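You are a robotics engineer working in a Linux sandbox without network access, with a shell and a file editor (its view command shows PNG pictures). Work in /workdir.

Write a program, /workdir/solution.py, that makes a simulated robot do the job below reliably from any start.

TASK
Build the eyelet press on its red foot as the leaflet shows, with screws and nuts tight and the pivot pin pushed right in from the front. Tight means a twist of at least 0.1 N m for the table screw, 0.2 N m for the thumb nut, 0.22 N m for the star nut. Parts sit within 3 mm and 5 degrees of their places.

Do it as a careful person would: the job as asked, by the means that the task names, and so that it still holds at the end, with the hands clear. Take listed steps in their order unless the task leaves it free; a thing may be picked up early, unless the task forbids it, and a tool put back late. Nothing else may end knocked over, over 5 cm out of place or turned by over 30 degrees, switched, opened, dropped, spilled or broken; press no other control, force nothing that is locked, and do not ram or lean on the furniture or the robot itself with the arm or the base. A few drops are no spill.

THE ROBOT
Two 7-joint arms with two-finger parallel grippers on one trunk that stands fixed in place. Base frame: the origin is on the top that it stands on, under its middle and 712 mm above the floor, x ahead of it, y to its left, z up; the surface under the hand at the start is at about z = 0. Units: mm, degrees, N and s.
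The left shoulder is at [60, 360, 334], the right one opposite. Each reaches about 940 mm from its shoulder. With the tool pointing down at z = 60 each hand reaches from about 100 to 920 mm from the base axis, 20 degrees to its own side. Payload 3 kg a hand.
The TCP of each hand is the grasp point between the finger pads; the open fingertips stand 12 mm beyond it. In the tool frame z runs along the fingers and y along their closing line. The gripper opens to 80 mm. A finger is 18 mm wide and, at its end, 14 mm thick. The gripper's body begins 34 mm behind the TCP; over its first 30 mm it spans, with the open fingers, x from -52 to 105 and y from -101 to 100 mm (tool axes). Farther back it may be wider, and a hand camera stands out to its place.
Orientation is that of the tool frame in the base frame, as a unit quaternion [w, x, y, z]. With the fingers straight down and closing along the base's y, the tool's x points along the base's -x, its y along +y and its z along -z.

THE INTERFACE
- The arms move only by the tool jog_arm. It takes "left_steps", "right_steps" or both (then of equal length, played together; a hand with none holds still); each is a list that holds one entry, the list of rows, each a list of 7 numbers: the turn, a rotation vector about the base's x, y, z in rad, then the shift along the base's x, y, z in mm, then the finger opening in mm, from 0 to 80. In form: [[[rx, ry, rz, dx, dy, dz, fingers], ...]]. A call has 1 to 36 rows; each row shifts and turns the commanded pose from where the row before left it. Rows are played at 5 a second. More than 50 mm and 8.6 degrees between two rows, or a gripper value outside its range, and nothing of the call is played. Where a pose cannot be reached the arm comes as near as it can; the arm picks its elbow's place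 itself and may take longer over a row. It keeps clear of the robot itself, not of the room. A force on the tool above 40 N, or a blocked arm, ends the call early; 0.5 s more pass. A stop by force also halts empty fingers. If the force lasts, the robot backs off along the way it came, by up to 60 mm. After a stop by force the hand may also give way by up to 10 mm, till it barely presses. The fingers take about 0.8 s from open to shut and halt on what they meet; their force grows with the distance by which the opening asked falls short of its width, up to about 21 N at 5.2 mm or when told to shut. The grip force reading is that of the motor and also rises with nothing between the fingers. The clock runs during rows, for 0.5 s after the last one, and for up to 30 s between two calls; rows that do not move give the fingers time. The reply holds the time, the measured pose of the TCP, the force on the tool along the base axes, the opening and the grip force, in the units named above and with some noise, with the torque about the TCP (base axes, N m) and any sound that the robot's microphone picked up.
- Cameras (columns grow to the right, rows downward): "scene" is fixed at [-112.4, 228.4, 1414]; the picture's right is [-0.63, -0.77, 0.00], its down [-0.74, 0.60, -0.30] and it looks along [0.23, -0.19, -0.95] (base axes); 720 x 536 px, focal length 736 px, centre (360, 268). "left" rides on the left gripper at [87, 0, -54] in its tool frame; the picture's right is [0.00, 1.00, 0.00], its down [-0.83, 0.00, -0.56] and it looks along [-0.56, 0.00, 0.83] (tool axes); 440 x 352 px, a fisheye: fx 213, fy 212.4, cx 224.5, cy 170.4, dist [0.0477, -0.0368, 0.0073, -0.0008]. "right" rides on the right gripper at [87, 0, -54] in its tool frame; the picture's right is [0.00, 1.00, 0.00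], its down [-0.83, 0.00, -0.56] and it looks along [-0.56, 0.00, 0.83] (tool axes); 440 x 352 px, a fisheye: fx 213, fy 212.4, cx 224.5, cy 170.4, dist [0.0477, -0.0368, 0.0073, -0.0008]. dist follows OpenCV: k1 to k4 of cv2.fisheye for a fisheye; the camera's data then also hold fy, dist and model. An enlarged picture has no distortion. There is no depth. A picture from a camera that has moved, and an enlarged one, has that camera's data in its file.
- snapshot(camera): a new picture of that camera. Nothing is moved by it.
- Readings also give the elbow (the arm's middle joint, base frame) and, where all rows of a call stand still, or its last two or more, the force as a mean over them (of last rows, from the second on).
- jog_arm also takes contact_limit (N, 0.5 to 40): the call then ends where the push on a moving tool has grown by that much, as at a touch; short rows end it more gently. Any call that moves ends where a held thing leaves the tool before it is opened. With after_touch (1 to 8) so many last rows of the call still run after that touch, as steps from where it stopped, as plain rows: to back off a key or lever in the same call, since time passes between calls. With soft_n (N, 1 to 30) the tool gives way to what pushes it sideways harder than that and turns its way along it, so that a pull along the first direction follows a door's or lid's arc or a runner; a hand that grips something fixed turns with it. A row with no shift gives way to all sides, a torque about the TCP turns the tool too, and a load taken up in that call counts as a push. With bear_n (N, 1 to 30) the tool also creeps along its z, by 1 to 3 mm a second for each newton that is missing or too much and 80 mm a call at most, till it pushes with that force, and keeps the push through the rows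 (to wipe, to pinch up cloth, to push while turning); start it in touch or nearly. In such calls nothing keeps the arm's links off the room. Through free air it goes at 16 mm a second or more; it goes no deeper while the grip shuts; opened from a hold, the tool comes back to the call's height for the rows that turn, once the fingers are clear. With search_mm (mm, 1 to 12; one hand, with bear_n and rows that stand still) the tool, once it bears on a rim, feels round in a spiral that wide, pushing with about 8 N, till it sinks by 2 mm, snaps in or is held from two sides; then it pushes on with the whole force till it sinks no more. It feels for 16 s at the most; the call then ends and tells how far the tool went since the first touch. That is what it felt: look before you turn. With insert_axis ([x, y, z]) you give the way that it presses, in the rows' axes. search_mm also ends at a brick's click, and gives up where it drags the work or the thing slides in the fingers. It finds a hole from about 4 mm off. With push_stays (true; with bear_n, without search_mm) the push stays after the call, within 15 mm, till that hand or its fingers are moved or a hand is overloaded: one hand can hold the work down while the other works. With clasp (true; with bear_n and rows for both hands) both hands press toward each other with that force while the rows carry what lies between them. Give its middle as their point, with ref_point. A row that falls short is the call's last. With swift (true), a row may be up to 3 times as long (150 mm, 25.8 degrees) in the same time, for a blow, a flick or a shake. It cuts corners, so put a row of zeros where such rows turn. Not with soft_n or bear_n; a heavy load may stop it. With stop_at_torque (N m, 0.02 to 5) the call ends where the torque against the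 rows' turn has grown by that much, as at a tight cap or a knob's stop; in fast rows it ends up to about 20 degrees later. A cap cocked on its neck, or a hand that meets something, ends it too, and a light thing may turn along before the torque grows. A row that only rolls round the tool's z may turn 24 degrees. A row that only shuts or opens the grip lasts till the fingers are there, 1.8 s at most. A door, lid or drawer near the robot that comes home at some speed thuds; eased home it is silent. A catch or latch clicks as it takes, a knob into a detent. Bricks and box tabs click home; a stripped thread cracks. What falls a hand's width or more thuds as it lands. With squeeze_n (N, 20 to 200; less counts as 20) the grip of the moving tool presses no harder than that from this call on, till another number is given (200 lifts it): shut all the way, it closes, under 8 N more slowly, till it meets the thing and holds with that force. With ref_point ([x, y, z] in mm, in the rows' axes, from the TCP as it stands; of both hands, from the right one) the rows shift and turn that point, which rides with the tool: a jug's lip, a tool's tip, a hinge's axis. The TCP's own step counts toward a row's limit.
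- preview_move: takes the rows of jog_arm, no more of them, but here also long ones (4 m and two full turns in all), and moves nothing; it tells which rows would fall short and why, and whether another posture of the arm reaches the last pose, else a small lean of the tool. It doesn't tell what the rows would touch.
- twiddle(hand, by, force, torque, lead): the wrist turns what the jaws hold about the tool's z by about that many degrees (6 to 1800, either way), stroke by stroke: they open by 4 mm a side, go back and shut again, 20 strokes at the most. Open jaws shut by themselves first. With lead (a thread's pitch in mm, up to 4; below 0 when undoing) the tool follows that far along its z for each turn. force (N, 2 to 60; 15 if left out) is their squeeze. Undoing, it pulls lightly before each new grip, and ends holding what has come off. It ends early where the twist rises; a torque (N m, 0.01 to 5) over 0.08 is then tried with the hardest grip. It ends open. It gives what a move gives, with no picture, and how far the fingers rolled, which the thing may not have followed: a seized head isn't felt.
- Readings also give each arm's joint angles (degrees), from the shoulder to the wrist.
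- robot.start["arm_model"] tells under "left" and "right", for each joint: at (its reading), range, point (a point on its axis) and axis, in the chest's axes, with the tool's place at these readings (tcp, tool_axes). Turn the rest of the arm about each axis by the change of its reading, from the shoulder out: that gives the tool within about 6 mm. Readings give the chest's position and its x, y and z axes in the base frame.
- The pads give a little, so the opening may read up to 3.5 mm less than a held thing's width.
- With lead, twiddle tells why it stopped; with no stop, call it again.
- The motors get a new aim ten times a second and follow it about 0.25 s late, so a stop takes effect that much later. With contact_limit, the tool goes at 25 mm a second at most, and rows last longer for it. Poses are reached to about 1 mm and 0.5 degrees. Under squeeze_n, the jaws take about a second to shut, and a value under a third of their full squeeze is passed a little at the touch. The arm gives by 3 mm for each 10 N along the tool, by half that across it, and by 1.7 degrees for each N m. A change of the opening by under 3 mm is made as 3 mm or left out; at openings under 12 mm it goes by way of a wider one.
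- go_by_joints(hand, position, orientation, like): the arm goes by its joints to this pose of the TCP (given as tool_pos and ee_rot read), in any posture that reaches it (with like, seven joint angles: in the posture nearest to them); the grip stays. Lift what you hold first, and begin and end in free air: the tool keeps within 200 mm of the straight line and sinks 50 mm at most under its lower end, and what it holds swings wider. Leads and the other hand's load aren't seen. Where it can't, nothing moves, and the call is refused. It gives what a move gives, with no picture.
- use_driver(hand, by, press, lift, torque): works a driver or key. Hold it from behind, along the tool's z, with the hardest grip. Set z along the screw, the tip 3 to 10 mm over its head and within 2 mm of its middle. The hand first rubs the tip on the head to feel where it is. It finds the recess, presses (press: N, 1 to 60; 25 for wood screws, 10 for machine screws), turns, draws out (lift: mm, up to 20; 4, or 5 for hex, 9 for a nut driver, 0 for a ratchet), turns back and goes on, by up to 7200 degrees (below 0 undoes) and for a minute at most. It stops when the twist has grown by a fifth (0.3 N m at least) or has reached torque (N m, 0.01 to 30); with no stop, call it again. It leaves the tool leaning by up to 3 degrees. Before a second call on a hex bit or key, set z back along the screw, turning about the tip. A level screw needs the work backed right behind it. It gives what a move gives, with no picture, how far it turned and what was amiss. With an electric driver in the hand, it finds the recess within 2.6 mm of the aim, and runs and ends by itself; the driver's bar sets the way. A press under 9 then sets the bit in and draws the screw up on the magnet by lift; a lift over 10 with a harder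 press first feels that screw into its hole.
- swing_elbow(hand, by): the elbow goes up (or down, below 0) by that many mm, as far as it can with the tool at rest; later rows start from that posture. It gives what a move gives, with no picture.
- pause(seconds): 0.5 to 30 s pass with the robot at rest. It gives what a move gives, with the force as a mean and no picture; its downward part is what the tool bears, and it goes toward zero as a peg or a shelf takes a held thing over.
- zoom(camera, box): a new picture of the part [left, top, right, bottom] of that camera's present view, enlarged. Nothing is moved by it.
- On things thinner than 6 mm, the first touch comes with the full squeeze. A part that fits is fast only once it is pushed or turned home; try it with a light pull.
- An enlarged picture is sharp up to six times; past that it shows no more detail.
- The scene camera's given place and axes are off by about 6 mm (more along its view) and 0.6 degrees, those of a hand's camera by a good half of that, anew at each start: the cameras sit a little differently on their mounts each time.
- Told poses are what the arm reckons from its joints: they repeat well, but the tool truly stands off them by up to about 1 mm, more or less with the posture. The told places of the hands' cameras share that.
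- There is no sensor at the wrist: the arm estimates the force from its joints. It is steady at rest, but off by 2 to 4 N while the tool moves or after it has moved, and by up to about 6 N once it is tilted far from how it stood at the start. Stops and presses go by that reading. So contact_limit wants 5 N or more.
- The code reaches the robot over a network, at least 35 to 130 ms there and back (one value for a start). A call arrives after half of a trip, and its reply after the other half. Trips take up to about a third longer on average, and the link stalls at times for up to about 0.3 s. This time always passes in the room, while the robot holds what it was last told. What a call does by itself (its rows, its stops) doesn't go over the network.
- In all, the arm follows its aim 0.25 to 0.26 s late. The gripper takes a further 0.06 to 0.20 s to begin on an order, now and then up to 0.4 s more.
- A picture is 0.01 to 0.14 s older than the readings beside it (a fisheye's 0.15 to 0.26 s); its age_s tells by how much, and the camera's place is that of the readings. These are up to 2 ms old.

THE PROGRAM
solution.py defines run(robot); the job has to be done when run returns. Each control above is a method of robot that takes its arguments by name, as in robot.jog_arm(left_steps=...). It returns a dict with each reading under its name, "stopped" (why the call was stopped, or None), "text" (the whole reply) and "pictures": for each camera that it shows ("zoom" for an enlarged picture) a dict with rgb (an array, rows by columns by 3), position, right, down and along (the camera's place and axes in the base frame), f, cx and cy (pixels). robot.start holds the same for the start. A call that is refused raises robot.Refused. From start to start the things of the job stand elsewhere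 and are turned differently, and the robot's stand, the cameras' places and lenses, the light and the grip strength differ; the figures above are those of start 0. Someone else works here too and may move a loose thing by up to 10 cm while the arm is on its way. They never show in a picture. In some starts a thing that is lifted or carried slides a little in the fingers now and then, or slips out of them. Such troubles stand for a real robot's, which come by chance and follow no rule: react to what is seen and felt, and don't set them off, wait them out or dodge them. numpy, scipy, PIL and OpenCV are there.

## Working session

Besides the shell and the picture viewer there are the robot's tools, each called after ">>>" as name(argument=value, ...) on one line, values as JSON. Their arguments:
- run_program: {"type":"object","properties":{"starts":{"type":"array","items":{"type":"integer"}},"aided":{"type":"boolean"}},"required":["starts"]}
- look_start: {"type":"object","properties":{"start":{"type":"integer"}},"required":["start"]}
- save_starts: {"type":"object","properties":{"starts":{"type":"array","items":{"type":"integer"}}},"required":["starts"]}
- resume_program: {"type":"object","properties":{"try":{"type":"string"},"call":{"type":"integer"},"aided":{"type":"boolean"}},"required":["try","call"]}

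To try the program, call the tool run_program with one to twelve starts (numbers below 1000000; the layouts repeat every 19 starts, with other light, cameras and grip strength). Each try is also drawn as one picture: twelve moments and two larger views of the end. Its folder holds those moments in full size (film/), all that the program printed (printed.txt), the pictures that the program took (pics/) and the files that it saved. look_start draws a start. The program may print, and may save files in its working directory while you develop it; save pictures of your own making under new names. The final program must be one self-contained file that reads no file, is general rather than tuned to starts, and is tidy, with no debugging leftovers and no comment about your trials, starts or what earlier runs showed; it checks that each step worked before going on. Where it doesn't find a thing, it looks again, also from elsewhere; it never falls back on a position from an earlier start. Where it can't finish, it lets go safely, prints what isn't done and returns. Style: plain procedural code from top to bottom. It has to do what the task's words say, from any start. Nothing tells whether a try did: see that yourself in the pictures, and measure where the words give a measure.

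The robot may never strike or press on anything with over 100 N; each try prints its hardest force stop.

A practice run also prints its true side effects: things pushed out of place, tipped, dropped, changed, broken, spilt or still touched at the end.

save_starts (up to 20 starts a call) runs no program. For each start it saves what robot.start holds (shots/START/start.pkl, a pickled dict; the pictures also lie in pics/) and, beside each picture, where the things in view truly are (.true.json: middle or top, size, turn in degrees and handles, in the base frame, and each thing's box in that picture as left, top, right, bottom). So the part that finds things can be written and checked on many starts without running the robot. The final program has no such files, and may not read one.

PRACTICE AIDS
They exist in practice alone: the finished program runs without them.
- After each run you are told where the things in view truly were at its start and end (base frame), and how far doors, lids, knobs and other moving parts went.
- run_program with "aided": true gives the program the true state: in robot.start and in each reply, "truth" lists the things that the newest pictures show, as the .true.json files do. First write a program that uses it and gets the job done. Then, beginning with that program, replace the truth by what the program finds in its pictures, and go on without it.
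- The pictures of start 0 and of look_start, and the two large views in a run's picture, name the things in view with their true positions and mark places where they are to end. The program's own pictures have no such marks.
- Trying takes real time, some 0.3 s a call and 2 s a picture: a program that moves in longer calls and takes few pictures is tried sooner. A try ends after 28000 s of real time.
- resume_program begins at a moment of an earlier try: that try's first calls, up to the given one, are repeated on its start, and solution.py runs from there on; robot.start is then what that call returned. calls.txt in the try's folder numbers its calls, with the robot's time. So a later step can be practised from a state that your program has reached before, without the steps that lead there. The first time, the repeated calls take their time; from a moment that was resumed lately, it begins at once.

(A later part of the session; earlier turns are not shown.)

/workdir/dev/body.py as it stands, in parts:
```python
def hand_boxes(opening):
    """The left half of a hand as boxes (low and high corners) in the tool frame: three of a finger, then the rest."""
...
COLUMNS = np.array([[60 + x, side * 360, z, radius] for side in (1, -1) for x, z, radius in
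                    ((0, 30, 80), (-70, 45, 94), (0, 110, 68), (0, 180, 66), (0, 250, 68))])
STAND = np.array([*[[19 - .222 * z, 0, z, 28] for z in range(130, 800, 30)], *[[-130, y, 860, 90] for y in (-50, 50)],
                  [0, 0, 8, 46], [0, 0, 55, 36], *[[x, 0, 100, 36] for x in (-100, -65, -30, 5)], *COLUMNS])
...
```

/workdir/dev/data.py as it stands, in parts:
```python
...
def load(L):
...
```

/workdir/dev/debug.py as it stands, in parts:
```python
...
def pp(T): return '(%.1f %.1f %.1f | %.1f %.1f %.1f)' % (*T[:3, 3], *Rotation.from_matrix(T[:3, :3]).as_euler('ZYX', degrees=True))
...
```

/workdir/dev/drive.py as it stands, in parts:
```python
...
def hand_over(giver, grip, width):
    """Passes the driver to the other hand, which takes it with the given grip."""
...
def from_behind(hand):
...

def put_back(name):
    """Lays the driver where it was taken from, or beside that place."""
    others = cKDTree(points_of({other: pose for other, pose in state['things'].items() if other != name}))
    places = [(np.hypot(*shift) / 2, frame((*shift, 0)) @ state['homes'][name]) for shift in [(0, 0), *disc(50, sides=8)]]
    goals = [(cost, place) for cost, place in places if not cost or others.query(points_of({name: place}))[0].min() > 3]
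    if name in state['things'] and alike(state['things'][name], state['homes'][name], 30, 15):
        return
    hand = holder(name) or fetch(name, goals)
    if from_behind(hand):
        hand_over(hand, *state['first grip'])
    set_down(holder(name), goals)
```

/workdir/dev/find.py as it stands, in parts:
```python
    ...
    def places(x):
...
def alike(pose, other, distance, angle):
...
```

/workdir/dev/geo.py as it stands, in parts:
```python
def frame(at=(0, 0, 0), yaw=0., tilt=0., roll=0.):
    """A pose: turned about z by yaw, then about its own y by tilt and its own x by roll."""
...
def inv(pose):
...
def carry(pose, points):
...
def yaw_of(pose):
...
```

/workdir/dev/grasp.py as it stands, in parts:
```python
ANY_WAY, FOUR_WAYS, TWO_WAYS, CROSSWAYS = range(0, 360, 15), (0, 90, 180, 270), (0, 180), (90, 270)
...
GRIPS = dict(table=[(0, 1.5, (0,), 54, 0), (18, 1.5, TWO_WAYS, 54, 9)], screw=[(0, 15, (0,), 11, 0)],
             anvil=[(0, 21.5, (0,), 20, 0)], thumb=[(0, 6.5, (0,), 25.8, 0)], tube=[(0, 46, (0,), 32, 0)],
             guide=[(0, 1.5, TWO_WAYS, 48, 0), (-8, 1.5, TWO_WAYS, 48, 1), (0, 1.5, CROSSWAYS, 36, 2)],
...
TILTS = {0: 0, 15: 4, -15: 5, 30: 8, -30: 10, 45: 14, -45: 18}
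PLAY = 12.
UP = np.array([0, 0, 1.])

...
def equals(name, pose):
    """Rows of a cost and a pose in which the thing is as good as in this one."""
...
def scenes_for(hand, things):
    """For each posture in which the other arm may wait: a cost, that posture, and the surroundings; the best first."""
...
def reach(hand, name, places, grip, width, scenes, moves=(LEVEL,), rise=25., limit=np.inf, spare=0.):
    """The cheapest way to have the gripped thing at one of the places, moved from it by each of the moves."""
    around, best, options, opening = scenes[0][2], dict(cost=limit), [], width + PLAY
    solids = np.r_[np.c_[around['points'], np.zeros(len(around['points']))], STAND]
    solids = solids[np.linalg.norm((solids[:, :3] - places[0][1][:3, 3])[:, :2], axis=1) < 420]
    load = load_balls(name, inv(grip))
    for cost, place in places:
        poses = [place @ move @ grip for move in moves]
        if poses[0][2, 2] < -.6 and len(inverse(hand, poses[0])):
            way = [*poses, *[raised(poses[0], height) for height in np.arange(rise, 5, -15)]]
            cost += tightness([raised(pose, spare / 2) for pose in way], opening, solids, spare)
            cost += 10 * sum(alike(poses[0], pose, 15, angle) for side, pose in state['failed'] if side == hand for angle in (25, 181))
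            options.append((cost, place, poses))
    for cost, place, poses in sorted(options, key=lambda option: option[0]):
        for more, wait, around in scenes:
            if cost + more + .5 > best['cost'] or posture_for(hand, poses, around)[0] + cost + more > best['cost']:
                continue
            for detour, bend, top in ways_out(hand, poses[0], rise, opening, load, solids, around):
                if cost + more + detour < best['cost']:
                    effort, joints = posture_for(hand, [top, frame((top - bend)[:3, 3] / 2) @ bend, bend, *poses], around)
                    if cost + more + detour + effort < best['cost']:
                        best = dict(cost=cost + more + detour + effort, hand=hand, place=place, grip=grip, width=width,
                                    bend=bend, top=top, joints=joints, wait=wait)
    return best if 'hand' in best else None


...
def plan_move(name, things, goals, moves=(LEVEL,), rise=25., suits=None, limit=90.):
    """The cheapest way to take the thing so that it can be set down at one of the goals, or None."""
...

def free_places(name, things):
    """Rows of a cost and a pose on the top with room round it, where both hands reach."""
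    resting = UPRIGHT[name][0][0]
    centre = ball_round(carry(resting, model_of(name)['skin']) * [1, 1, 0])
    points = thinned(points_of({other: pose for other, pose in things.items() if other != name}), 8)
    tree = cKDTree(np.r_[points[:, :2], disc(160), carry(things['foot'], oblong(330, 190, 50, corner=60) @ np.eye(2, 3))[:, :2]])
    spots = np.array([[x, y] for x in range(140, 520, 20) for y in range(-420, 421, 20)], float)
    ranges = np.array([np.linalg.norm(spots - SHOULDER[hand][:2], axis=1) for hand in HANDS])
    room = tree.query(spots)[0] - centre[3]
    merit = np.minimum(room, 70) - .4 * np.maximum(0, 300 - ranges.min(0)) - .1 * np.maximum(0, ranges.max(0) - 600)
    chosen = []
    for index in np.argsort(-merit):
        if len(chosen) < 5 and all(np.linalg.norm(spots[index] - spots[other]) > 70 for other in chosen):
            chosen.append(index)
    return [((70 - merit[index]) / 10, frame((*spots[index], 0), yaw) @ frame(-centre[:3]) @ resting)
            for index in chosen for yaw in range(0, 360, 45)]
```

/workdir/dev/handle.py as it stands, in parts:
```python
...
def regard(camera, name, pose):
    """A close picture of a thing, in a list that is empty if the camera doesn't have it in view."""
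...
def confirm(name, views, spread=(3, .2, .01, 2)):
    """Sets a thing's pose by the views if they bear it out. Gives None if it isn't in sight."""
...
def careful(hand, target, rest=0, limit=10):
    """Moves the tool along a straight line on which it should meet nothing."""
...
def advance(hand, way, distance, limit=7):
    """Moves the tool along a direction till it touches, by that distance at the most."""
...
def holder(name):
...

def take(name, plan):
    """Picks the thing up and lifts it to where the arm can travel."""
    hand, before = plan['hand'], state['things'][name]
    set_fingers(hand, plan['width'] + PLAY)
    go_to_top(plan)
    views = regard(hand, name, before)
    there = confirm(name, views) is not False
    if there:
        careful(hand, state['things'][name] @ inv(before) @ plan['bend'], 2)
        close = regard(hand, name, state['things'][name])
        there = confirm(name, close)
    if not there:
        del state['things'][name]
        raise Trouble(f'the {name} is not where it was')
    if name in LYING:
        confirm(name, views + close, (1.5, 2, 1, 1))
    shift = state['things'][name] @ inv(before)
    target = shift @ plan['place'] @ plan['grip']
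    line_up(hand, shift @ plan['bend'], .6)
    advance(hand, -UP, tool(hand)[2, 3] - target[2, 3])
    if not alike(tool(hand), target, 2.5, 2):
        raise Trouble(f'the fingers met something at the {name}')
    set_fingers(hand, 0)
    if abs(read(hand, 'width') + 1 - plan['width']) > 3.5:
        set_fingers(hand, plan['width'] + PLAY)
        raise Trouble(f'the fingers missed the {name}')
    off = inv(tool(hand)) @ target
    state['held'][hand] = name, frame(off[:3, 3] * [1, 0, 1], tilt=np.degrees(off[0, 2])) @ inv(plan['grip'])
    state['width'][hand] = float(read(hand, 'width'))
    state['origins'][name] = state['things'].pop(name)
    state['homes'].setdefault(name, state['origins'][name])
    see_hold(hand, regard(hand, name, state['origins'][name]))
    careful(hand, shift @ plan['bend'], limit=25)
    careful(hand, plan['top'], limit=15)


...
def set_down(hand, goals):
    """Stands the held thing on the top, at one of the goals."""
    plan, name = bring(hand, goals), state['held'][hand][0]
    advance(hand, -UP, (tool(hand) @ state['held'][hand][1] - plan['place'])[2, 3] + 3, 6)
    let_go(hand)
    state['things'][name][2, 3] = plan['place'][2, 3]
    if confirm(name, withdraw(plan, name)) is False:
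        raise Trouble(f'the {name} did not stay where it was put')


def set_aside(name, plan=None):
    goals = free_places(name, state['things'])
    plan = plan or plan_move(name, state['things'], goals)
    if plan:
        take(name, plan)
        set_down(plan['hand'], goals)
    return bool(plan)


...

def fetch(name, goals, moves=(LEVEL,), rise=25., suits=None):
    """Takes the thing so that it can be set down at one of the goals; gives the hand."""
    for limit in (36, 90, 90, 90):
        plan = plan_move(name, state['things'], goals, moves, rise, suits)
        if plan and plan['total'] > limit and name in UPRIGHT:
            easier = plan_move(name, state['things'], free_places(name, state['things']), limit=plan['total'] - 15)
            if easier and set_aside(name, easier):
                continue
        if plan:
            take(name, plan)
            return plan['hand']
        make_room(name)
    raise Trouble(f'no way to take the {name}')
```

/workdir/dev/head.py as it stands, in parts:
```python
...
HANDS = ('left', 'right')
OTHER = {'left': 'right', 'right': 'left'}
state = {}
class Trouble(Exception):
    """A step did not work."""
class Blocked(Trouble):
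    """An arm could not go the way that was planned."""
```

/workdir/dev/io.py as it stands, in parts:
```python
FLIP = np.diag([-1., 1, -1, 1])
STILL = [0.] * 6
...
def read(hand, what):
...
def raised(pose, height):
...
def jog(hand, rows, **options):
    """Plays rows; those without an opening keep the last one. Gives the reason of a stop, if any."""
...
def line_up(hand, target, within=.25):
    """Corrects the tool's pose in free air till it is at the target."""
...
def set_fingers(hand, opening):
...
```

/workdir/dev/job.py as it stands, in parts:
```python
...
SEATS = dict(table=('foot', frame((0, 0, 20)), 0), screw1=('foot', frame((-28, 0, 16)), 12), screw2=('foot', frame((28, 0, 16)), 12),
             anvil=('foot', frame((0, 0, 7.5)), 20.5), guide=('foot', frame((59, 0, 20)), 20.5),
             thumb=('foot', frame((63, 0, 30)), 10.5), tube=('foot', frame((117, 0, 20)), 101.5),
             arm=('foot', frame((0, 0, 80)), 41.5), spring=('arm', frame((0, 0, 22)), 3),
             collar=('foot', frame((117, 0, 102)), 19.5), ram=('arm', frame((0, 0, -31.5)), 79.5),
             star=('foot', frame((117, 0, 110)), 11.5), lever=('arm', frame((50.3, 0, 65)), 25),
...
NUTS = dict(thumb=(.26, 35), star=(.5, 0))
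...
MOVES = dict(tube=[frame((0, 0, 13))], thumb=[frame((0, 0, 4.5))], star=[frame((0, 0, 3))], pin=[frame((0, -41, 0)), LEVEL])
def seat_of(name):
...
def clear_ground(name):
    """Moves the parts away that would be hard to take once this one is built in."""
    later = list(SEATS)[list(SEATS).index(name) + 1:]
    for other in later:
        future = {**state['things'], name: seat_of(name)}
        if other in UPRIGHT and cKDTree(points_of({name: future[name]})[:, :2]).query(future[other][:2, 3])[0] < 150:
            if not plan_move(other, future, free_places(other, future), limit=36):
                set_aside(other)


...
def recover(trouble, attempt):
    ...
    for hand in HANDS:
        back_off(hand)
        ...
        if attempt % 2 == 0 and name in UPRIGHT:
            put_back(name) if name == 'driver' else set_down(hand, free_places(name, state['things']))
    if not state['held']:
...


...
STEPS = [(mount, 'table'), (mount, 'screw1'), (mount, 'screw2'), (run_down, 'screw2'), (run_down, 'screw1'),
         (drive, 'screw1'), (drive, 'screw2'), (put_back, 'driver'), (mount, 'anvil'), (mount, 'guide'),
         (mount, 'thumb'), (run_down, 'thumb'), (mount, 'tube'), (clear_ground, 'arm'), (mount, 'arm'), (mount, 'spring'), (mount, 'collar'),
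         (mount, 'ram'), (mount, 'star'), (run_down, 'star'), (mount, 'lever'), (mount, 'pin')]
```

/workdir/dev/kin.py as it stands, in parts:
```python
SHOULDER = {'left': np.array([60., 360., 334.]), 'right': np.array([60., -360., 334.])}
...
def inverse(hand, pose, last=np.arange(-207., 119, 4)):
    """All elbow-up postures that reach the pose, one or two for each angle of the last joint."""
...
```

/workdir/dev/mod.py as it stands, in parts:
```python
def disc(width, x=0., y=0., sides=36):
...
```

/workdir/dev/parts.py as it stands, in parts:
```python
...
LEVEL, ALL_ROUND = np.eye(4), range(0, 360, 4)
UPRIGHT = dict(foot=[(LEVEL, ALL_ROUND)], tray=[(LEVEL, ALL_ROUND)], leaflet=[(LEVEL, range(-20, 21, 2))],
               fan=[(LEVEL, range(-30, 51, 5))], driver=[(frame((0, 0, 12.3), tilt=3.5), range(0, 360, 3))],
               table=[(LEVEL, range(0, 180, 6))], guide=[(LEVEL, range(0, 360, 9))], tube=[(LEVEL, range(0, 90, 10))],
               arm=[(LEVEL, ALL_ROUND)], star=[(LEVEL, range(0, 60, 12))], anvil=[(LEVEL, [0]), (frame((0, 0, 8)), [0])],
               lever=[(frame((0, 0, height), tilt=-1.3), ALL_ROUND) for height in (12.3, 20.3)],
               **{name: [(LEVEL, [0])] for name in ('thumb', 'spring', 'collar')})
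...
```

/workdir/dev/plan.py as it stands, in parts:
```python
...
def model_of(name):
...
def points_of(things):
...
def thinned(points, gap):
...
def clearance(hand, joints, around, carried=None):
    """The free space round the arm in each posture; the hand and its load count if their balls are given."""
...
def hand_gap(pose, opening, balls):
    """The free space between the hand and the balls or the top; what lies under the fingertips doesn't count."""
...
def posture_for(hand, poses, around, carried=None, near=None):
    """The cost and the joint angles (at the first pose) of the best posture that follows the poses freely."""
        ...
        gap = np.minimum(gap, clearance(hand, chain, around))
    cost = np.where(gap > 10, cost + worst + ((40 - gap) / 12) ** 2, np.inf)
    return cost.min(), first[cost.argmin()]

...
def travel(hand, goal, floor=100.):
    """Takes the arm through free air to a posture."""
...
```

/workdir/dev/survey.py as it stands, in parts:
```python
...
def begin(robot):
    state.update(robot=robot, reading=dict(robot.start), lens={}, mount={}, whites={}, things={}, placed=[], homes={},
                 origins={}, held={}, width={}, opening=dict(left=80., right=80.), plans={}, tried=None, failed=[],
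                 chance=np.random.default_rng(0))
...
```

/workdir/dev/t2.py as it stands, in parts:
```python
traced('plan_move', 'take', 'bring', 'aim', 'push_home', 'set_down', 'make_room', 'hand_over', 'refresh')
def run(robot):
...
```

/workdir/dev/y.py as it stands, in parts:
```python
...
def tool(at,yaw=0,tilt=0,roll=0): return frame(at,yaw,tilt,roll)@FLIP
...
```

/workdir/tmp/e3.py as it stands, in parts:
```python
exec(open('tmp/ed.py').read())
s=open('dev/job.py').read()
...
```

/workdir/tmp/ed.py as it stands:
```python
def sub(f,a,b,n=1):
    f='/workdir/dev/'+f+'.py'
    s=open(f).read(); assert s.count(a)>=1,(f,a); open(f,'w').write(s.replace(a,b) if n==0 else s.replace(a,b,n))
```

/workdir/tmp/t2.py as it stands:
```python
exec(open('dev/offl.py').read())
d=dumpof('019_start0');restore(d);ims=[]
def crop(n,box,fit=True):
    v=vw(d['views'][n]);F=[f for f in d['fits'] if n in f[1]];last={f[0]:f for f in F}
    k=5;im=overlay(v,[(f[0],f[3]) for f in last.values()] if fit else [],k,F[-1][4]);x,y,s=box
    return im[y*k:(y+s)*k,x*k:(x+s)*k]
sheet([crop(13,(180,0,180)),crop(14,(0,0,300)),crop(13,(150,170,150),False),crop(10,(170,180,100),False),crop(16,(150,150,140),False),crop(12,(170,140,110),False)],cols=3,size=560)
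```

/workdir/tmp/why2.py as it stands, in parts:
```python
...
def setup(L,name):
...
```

```bash
cd /workdir; cat > tmp/e4.py <<'E'
exec(open('tmp/ed.py').read())
sub('grasp',"tube=[(0, 46, (0,), 32, 0)],","\n             tube=[(0, 46, (0,), 32, 0), (0, 46, (45,), 42.4, 24)],")
sub('grasp',"0)], \n","0)],\n")
sub('grasp','''PLAY = 12.
''','''# Flat things can be slid along the top: x, height and radius of the patch that the fingertips press on.
PATCHES = dict(table=(0, 8, 18), guide=(5, 10, 7), thumb=(0, 16, 8), collar=(0, 8, 11), star=(0, 16, 12))
PLAY, SLIDE = 12., 100.
''')
sub('grasp','''def free_places(''','''def plan_slide(name, things, limit):
    """The cheapest way to draw a flat thing to where there is more room, with the shut fingertips on it; or None."""
    others = {other: pose for other, pose in things.items() if other != name}
    points, (x, height, radius), places, best = points_of(others), PATCHES[name], [], None
    low, tall = cKDTree(points[points[:, 2] < 25, :2]), cKDTree(np.r_[points[points[:, 2] > 100, :2], COLUMNS[:, :2], [[20, 0]]])
    outline, steps = carry(things[name], model_of(name)['skin'])[:, :2], np.linspace(0, SLIDE, 6)
    for yaw in ANY_WAY:
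        place = things[name] @ frame((x, 0, 0), yaw)
        before, after = (tall.query(carry(place, (way, 0, 0))[:2])[0] for way in (0, SLIDE))
        if place[2, 3] < 4 and after > before + 10 and min(low.query(outline + way * place[:2, 0])[0].min() for way in steps[1:]) > 6:
            places.append((max(0, 210 - after) / 6, place))
    for hand, tilt in product(HANDS, (40, 55, 20)) if places else ():
        press = frame((radius, 0, height), tilt=tilt) @ FLIP @ frame((9, 0, -12))
        best = reach(hand, name, places, press, -PLAY, scenes_for(hand, others), [frame((way, 0, 0)) for way in steps],
                     limit=best['cost'] if best else limit) or best
    return best


def free_places(''')
s=open('dev/handle.py').read()
a=s.index('def set_aside')
s=s[:a]+'''def slide(name, plan):
    """Draws a flat thing along the top, with the shut fingertips pressing on it."""
    hand, way = plan['hand'], plan['place'][:3, 0]
    set_fingers(hand, 0)
    target = come_over(name, plan) @ plan['place'] @ plan['grip']
    advance(hand, -UP, (tool(hand) - target)[2, 3] + 1, 6)
    if not alike(tool(hand), target, 3.5, 2):
        raise Blocked(f'the fingertips did not get onto the {name}')
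    start, pressing = tool(hand), dict(bear_n=8, insert_axis=[0, 0, -1])
    jog(hand, [STILL] * 4, **pressing)
    jog(hand, [[0, 0, 0, *way * SLIDE / 25]] * 25, **pressing)
    state['things'][name] = frame((tool(hand) - start)[:3, 3] * [1, 1, 0]) @ state['things'][name]
    careful(hand, raised(tool(hand), 30), 2, 20)
    there = confirm(name, regard(hand, name, state['things'][name]), (8, .2, .01, 15))
    careful(hand, plan['bend'], limit=15)
    careful(hand, plan['top'], 2, 15)
    if not there:
        del state['things'][name]
        raise Trouble(f'the {name} did not slide along')


def plans_aside(name, things, limit):
    """A way to lift the thing to a free place, and a way to slide it if that is much easier; either may be None."""
    lifting = name in UPRIGHT and plan_move(name, things, free_places(name, things), limit=limit)
    return lifting, name in PATCHES and plan_slide(name, things, lifting['total'] - 15 if lifting else limit)


def set_aside(name, limit=90.):
    """Gets the thing to where there is more room, if that can be done within the limit of cost."""
    lifting, sliding = plans_aside(name, state['things'], limit)
    if sliding:
        slide(name, sliding)
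    elif lifting:
        goals = free_places(name, state['things'])
        take(name, lifting)
        set_down(lifting['hand'], goals)
    return bool(lifting or sliding)


def make_room(name, limit):
    """Sets aside a part that keeps the hands from this thing, if there is one."""
    own = cKDTree(points_of({name: state['things'][name]}))
    near = {other: own.query(points_of({other: pose}))[0].min() for other, pose in state['things'].items()
            if other in SEATS and other in UPRIGHT and other != name and other not in state['placed']}
    for count in (1, 2):
        for others in combinations(sorted((other for other in near if near[other] < 120), key=near.get), count):
            rest = {other: pose for other, pose in state['things'].items() if other not in others}
            freed = any(plans_aside(name, rest, limit)) if name in UPRIGHT else plan_move(name, rest, equals(name, rest[name]), limit=limit)
            if freed and any(set_aside(other, limit) for other in others):
                return True
    return False


def fetch(name, goals, moves=(LEVEL,), rise=25., suits=None):
    """Takes the thing so that it can be set down at one of the goals; gives the hand. Easy ways come first."""
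    for limit in (36, 55, 90):
        for _ in range(4):
            plan = plan_move(name, state['things'], goals, moves, rise, suits, limit)
            if plan:
                take(name, plan)
                return plan['hand']
            if not (has_no_room(name) and set_aside(name, limit) or limit > 36 and make_room(name, limit)):
                break
    raise Trouble(f'no way to take the {name}')
'''
s=s.replace("""def take(name, plan):
    \"\"\"Picks the thing up and lifts it to where the arm can travel.\"\"\"
    hand, before = plan['hand'], state['things'][name]
    set_fingers(hand, plan['width'] + PLAY)
""","""def come_over(name, plan):
    \"\"\"Takes the hand to just above the thing, looking at it on the way; gives how far it is from where it was noted.\"\"\"
    hand, before = plan['hand'], state['things'][name]
""")
s=s.replace("""    target = shift @ plan['place'] @ plan['grip']
    line_up(hand, shift @ plan['bend'], .6)
""","""    line_up(hand, shift @ plan['bend'], .6)
    return shift


def take(name, plan):
    \"\"\"Picks the thing up and lifts it to where the arm can travel.\"\"\"
    hand = plan['hand']
    set_fingers(hand, plan['width'] + PLAY)
    shift = come_over(name, plan)
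    target = shift @ plan['place'] @ plan['grip']
""")
s=s.replace("""    state['things'][name][2, 3] = plan['place'][2, 3]
""","""    state['things'][name][2, 3] = plan['place'][2, 3]
    state['aside'][name] = plan['place']
""")
s=s.replace("""def fetch(""","""def has_no_room(name):
    return name not in state['aside'] or not alike(state['things'][name], state['aside'][name], 25, 181)


def fetch(""")
open('dev/handle.py','w').write(s)
sub('survey',"origins={}, held","origins={}, aside={}, held")
sub('drive','''    hand = holder(name) or fetch(name, goals)
    if from_behind(hand):
        hand_over(hand, *state['first grip'])
    set_down(holder(name), goals)''','''    put_down(holder(name) or fetch(name, goals), goals)''')
sub('drive','''def put_back(''','''def put_down(hand, goals):
    """Like set_down; a driver that is held from behind first goes back to the hand that took it."""
    if state['held'][hand][0] == 'driver' and from_behind(hand):
        hand_over(hand, *state['first grip'])
        hand = OTHER[hand]
    set_down(hand, goals)


def put_back(''')
sub('drive',"disc(50, sides=8)","disc(60, sides=8)")
sub('drive',"np.hypot(*shift) / 2","np.hypot(*shift) / 3")
sub('job',"put_back(name) if name == 'driver' else set_down(hand, free_places(name, state['things']))","put_down(hand, free_places(name, state['things']))")
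sub('job',"if not plan_move(other, future, free_places(other, future), limit=36):","if not any(plans_aside(other, future, 30)):")
E
python tmp/e4.py; sed -i "s/'make_room', /'make_room', 'slide', 'plan_slide', /" dev/t2.py; cat > tmp/plantest.py <<'E'
exec(open('dev/offl.py').read())
LAY=pickle.load(open('tmp/layouts.pkl','rb'))
def colgap(T,op):
    local=(COLUMNS[:,:3]-T[:3,3])@T[:3,:3];local[:,1]=abs(local[:,1])
    return min((np.linalg.norm(np.maximum(np.maximum(lo-local,local-hi),0),axis=1)-COLUMNS[:,3]).min() for lo,hi in hand_boxes(op))
def desc(p):
    g=p['grip'];c=colgap(p['place']@g,p['width']+PLAY)
    return '%s%d:%.0f'%(p['hand'][0],round(np.degrees(np.arcsin(g[2,0]))),p.get('total',p['cost']))+('~' if abs((p['top']-p['bend'])[:2,3]).max()>1 else '')+(' col%.0f'%c if c<37 else '')
def take(n,p):
    ev.append((n,'take '+desc(p),p['total']));state['homes'].setdefault(n,th[n]);del th[n];state['held'][p['hand']]=n,inv(p['grip']);state['width'][p['hand']]=p['width']
def set_down(h,goals):
    n,hold=state['held'][h];p=reach(h,n,goals,inv(hold),state['width'][h],scenes_for(h,th),spare=2)
    if not p: raise Trouble('no set down '+n)
    del state['held'][h];th[n]=state['aside'][n]=p['place'];ev.append((n,'down (%.0f %.0f):%.0f'%(*p['place'][:2,3],p['cost']),p['cost']))
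def slide(n,p):
    th[n]=frame(p['place'][:3,0]*SLIDE)@th[n];ev.append((n,'SLIDE %s to (%.0f %.0f)'%(desc(p),*th[n][:2,3]),99))
for arg in sys.argv[1:]:
    L,*only=arg.split(':');L=int(L)
    state.clear();state.update(things=dict(LAY[L]),held={},width={},homes={},aside={},placed=[],reading={h+'_joint angles':[-45,-30,0,115,0,95,0] for h in HANDS},failed=[]);th=state['things'];t=time.time();row=[]
    for act,n in STEPS:
        ev=[];t1=time.time()
        try:
            if only and n not in only and not(n=='screw1' and act is drive and 'driver' in only): pass
            elif act is mount:
                base,seat,entry=SEATS[n];moves=MOVES.get(n,[LEVEL])
                fetch(n,equals(n,seat_of(n)),moves,25 if n=='pin' else max(25,entry+6)-moves[0][2,3],upright if n in NUTS else None);state['held'].clear()
            elif act is clear_ground: act(n)
            elif act is drive and n=='screw1': fetch('driver',equals('driver',th['driver']),suits=leaves_rear_free)
            elif act is put_back:
                try: act(n)
                except Trouble as e: ev.append((n,str(e),99));set_down(holder(n),free_places(n,th));act(n)
        except Trouble as e: ev.append((n,'FAIL '+str(e),99));state['held'].clear()
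        if act is mount: th[n]=seat_of(n);state['placed'].append(n)
        if len(ev)>1 or ev and (ev[0][2]>30 or 'col' in ev[0][1]): row.append(', '.join(a+' '+b for a,b,_ in ev)+(' [%.0fs]'%(time.time()-t1) if time.time()-t1>40 else ''))
    print(L,'%.0fs'%(time.time()-t),' | '.join(row),flush=True)
E
export OMP_NUM_THREADS=1; pkill -f plantest; (python tmp/plantest.py 12:star 0:star:thumb 16:guide:collar 5:arm:lever 9 > tmp/pt_a.txt 2>&1 &) ; (python tmp/plantest.py 1:tube 17:driver:guide:collar:star 14:table:guide:collar 7:table 8:guide:star > tmp/pt_b.txt 2>&1 &) ; sleep 400; cat tmp/pt_a.txt tmp/pt_b.txt
```

```text
12 12s star FAIL no way to take the star
0 65s thumb take l-15:14~, thumb down (440 -40):3, thumb take l0:1 | star take l45:77~ col17, star down (160 80):2, star take r0:15 [42s]
16 119s tube take r-15:12, tube down (460 -340):3, guide take l-15:52~, guide down (140 -60):4, guide take l-15:14 [103s] | collar FAIL no way to take the collar
5 27s lever take r30:41, lever down (219 120):6
9 135s anvil take l-15:26~ col34 | guide take r0:15, guide down (320 220):3, guide take r30:18 | collar take r-15:19~ col37 | star SLIDE l40:42~ col27 to (205 -210), star take l0:3
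1 6s tube FAIL no way to take the tube
17 100s driver take l30:27~ col36, driver down (499 421):7, screw1 FAIL no way to take the driver | driver take l30:22, driver down (198 -271):15 | guide take r15:22, guide down (180 100):9, guide take l-15:24 | collar SLIDE r40:41~ to (181 -14), collar take l0:3 | star SLIDE r40:20~ col36 to (170 -556), star take r45:17, star down (240 -40):9, star take l0:4 [41s]
14 98s tube take r0:5, tube down (500 240):2, table take r15:7 | guide SLIDE r40:13~ to (199 173), guide take r0:26~ [48s] | collar take r-30:47~ col36
7 35s arm take r0:15, arm down (482 2):11, table take r30:23
8 83s guide take r-30:40~ col36, guide down (260 200):5, guide take r0:24~ | star take l-30:55~ col26, star down (160 100):4, star take r0:15 [44s]
```

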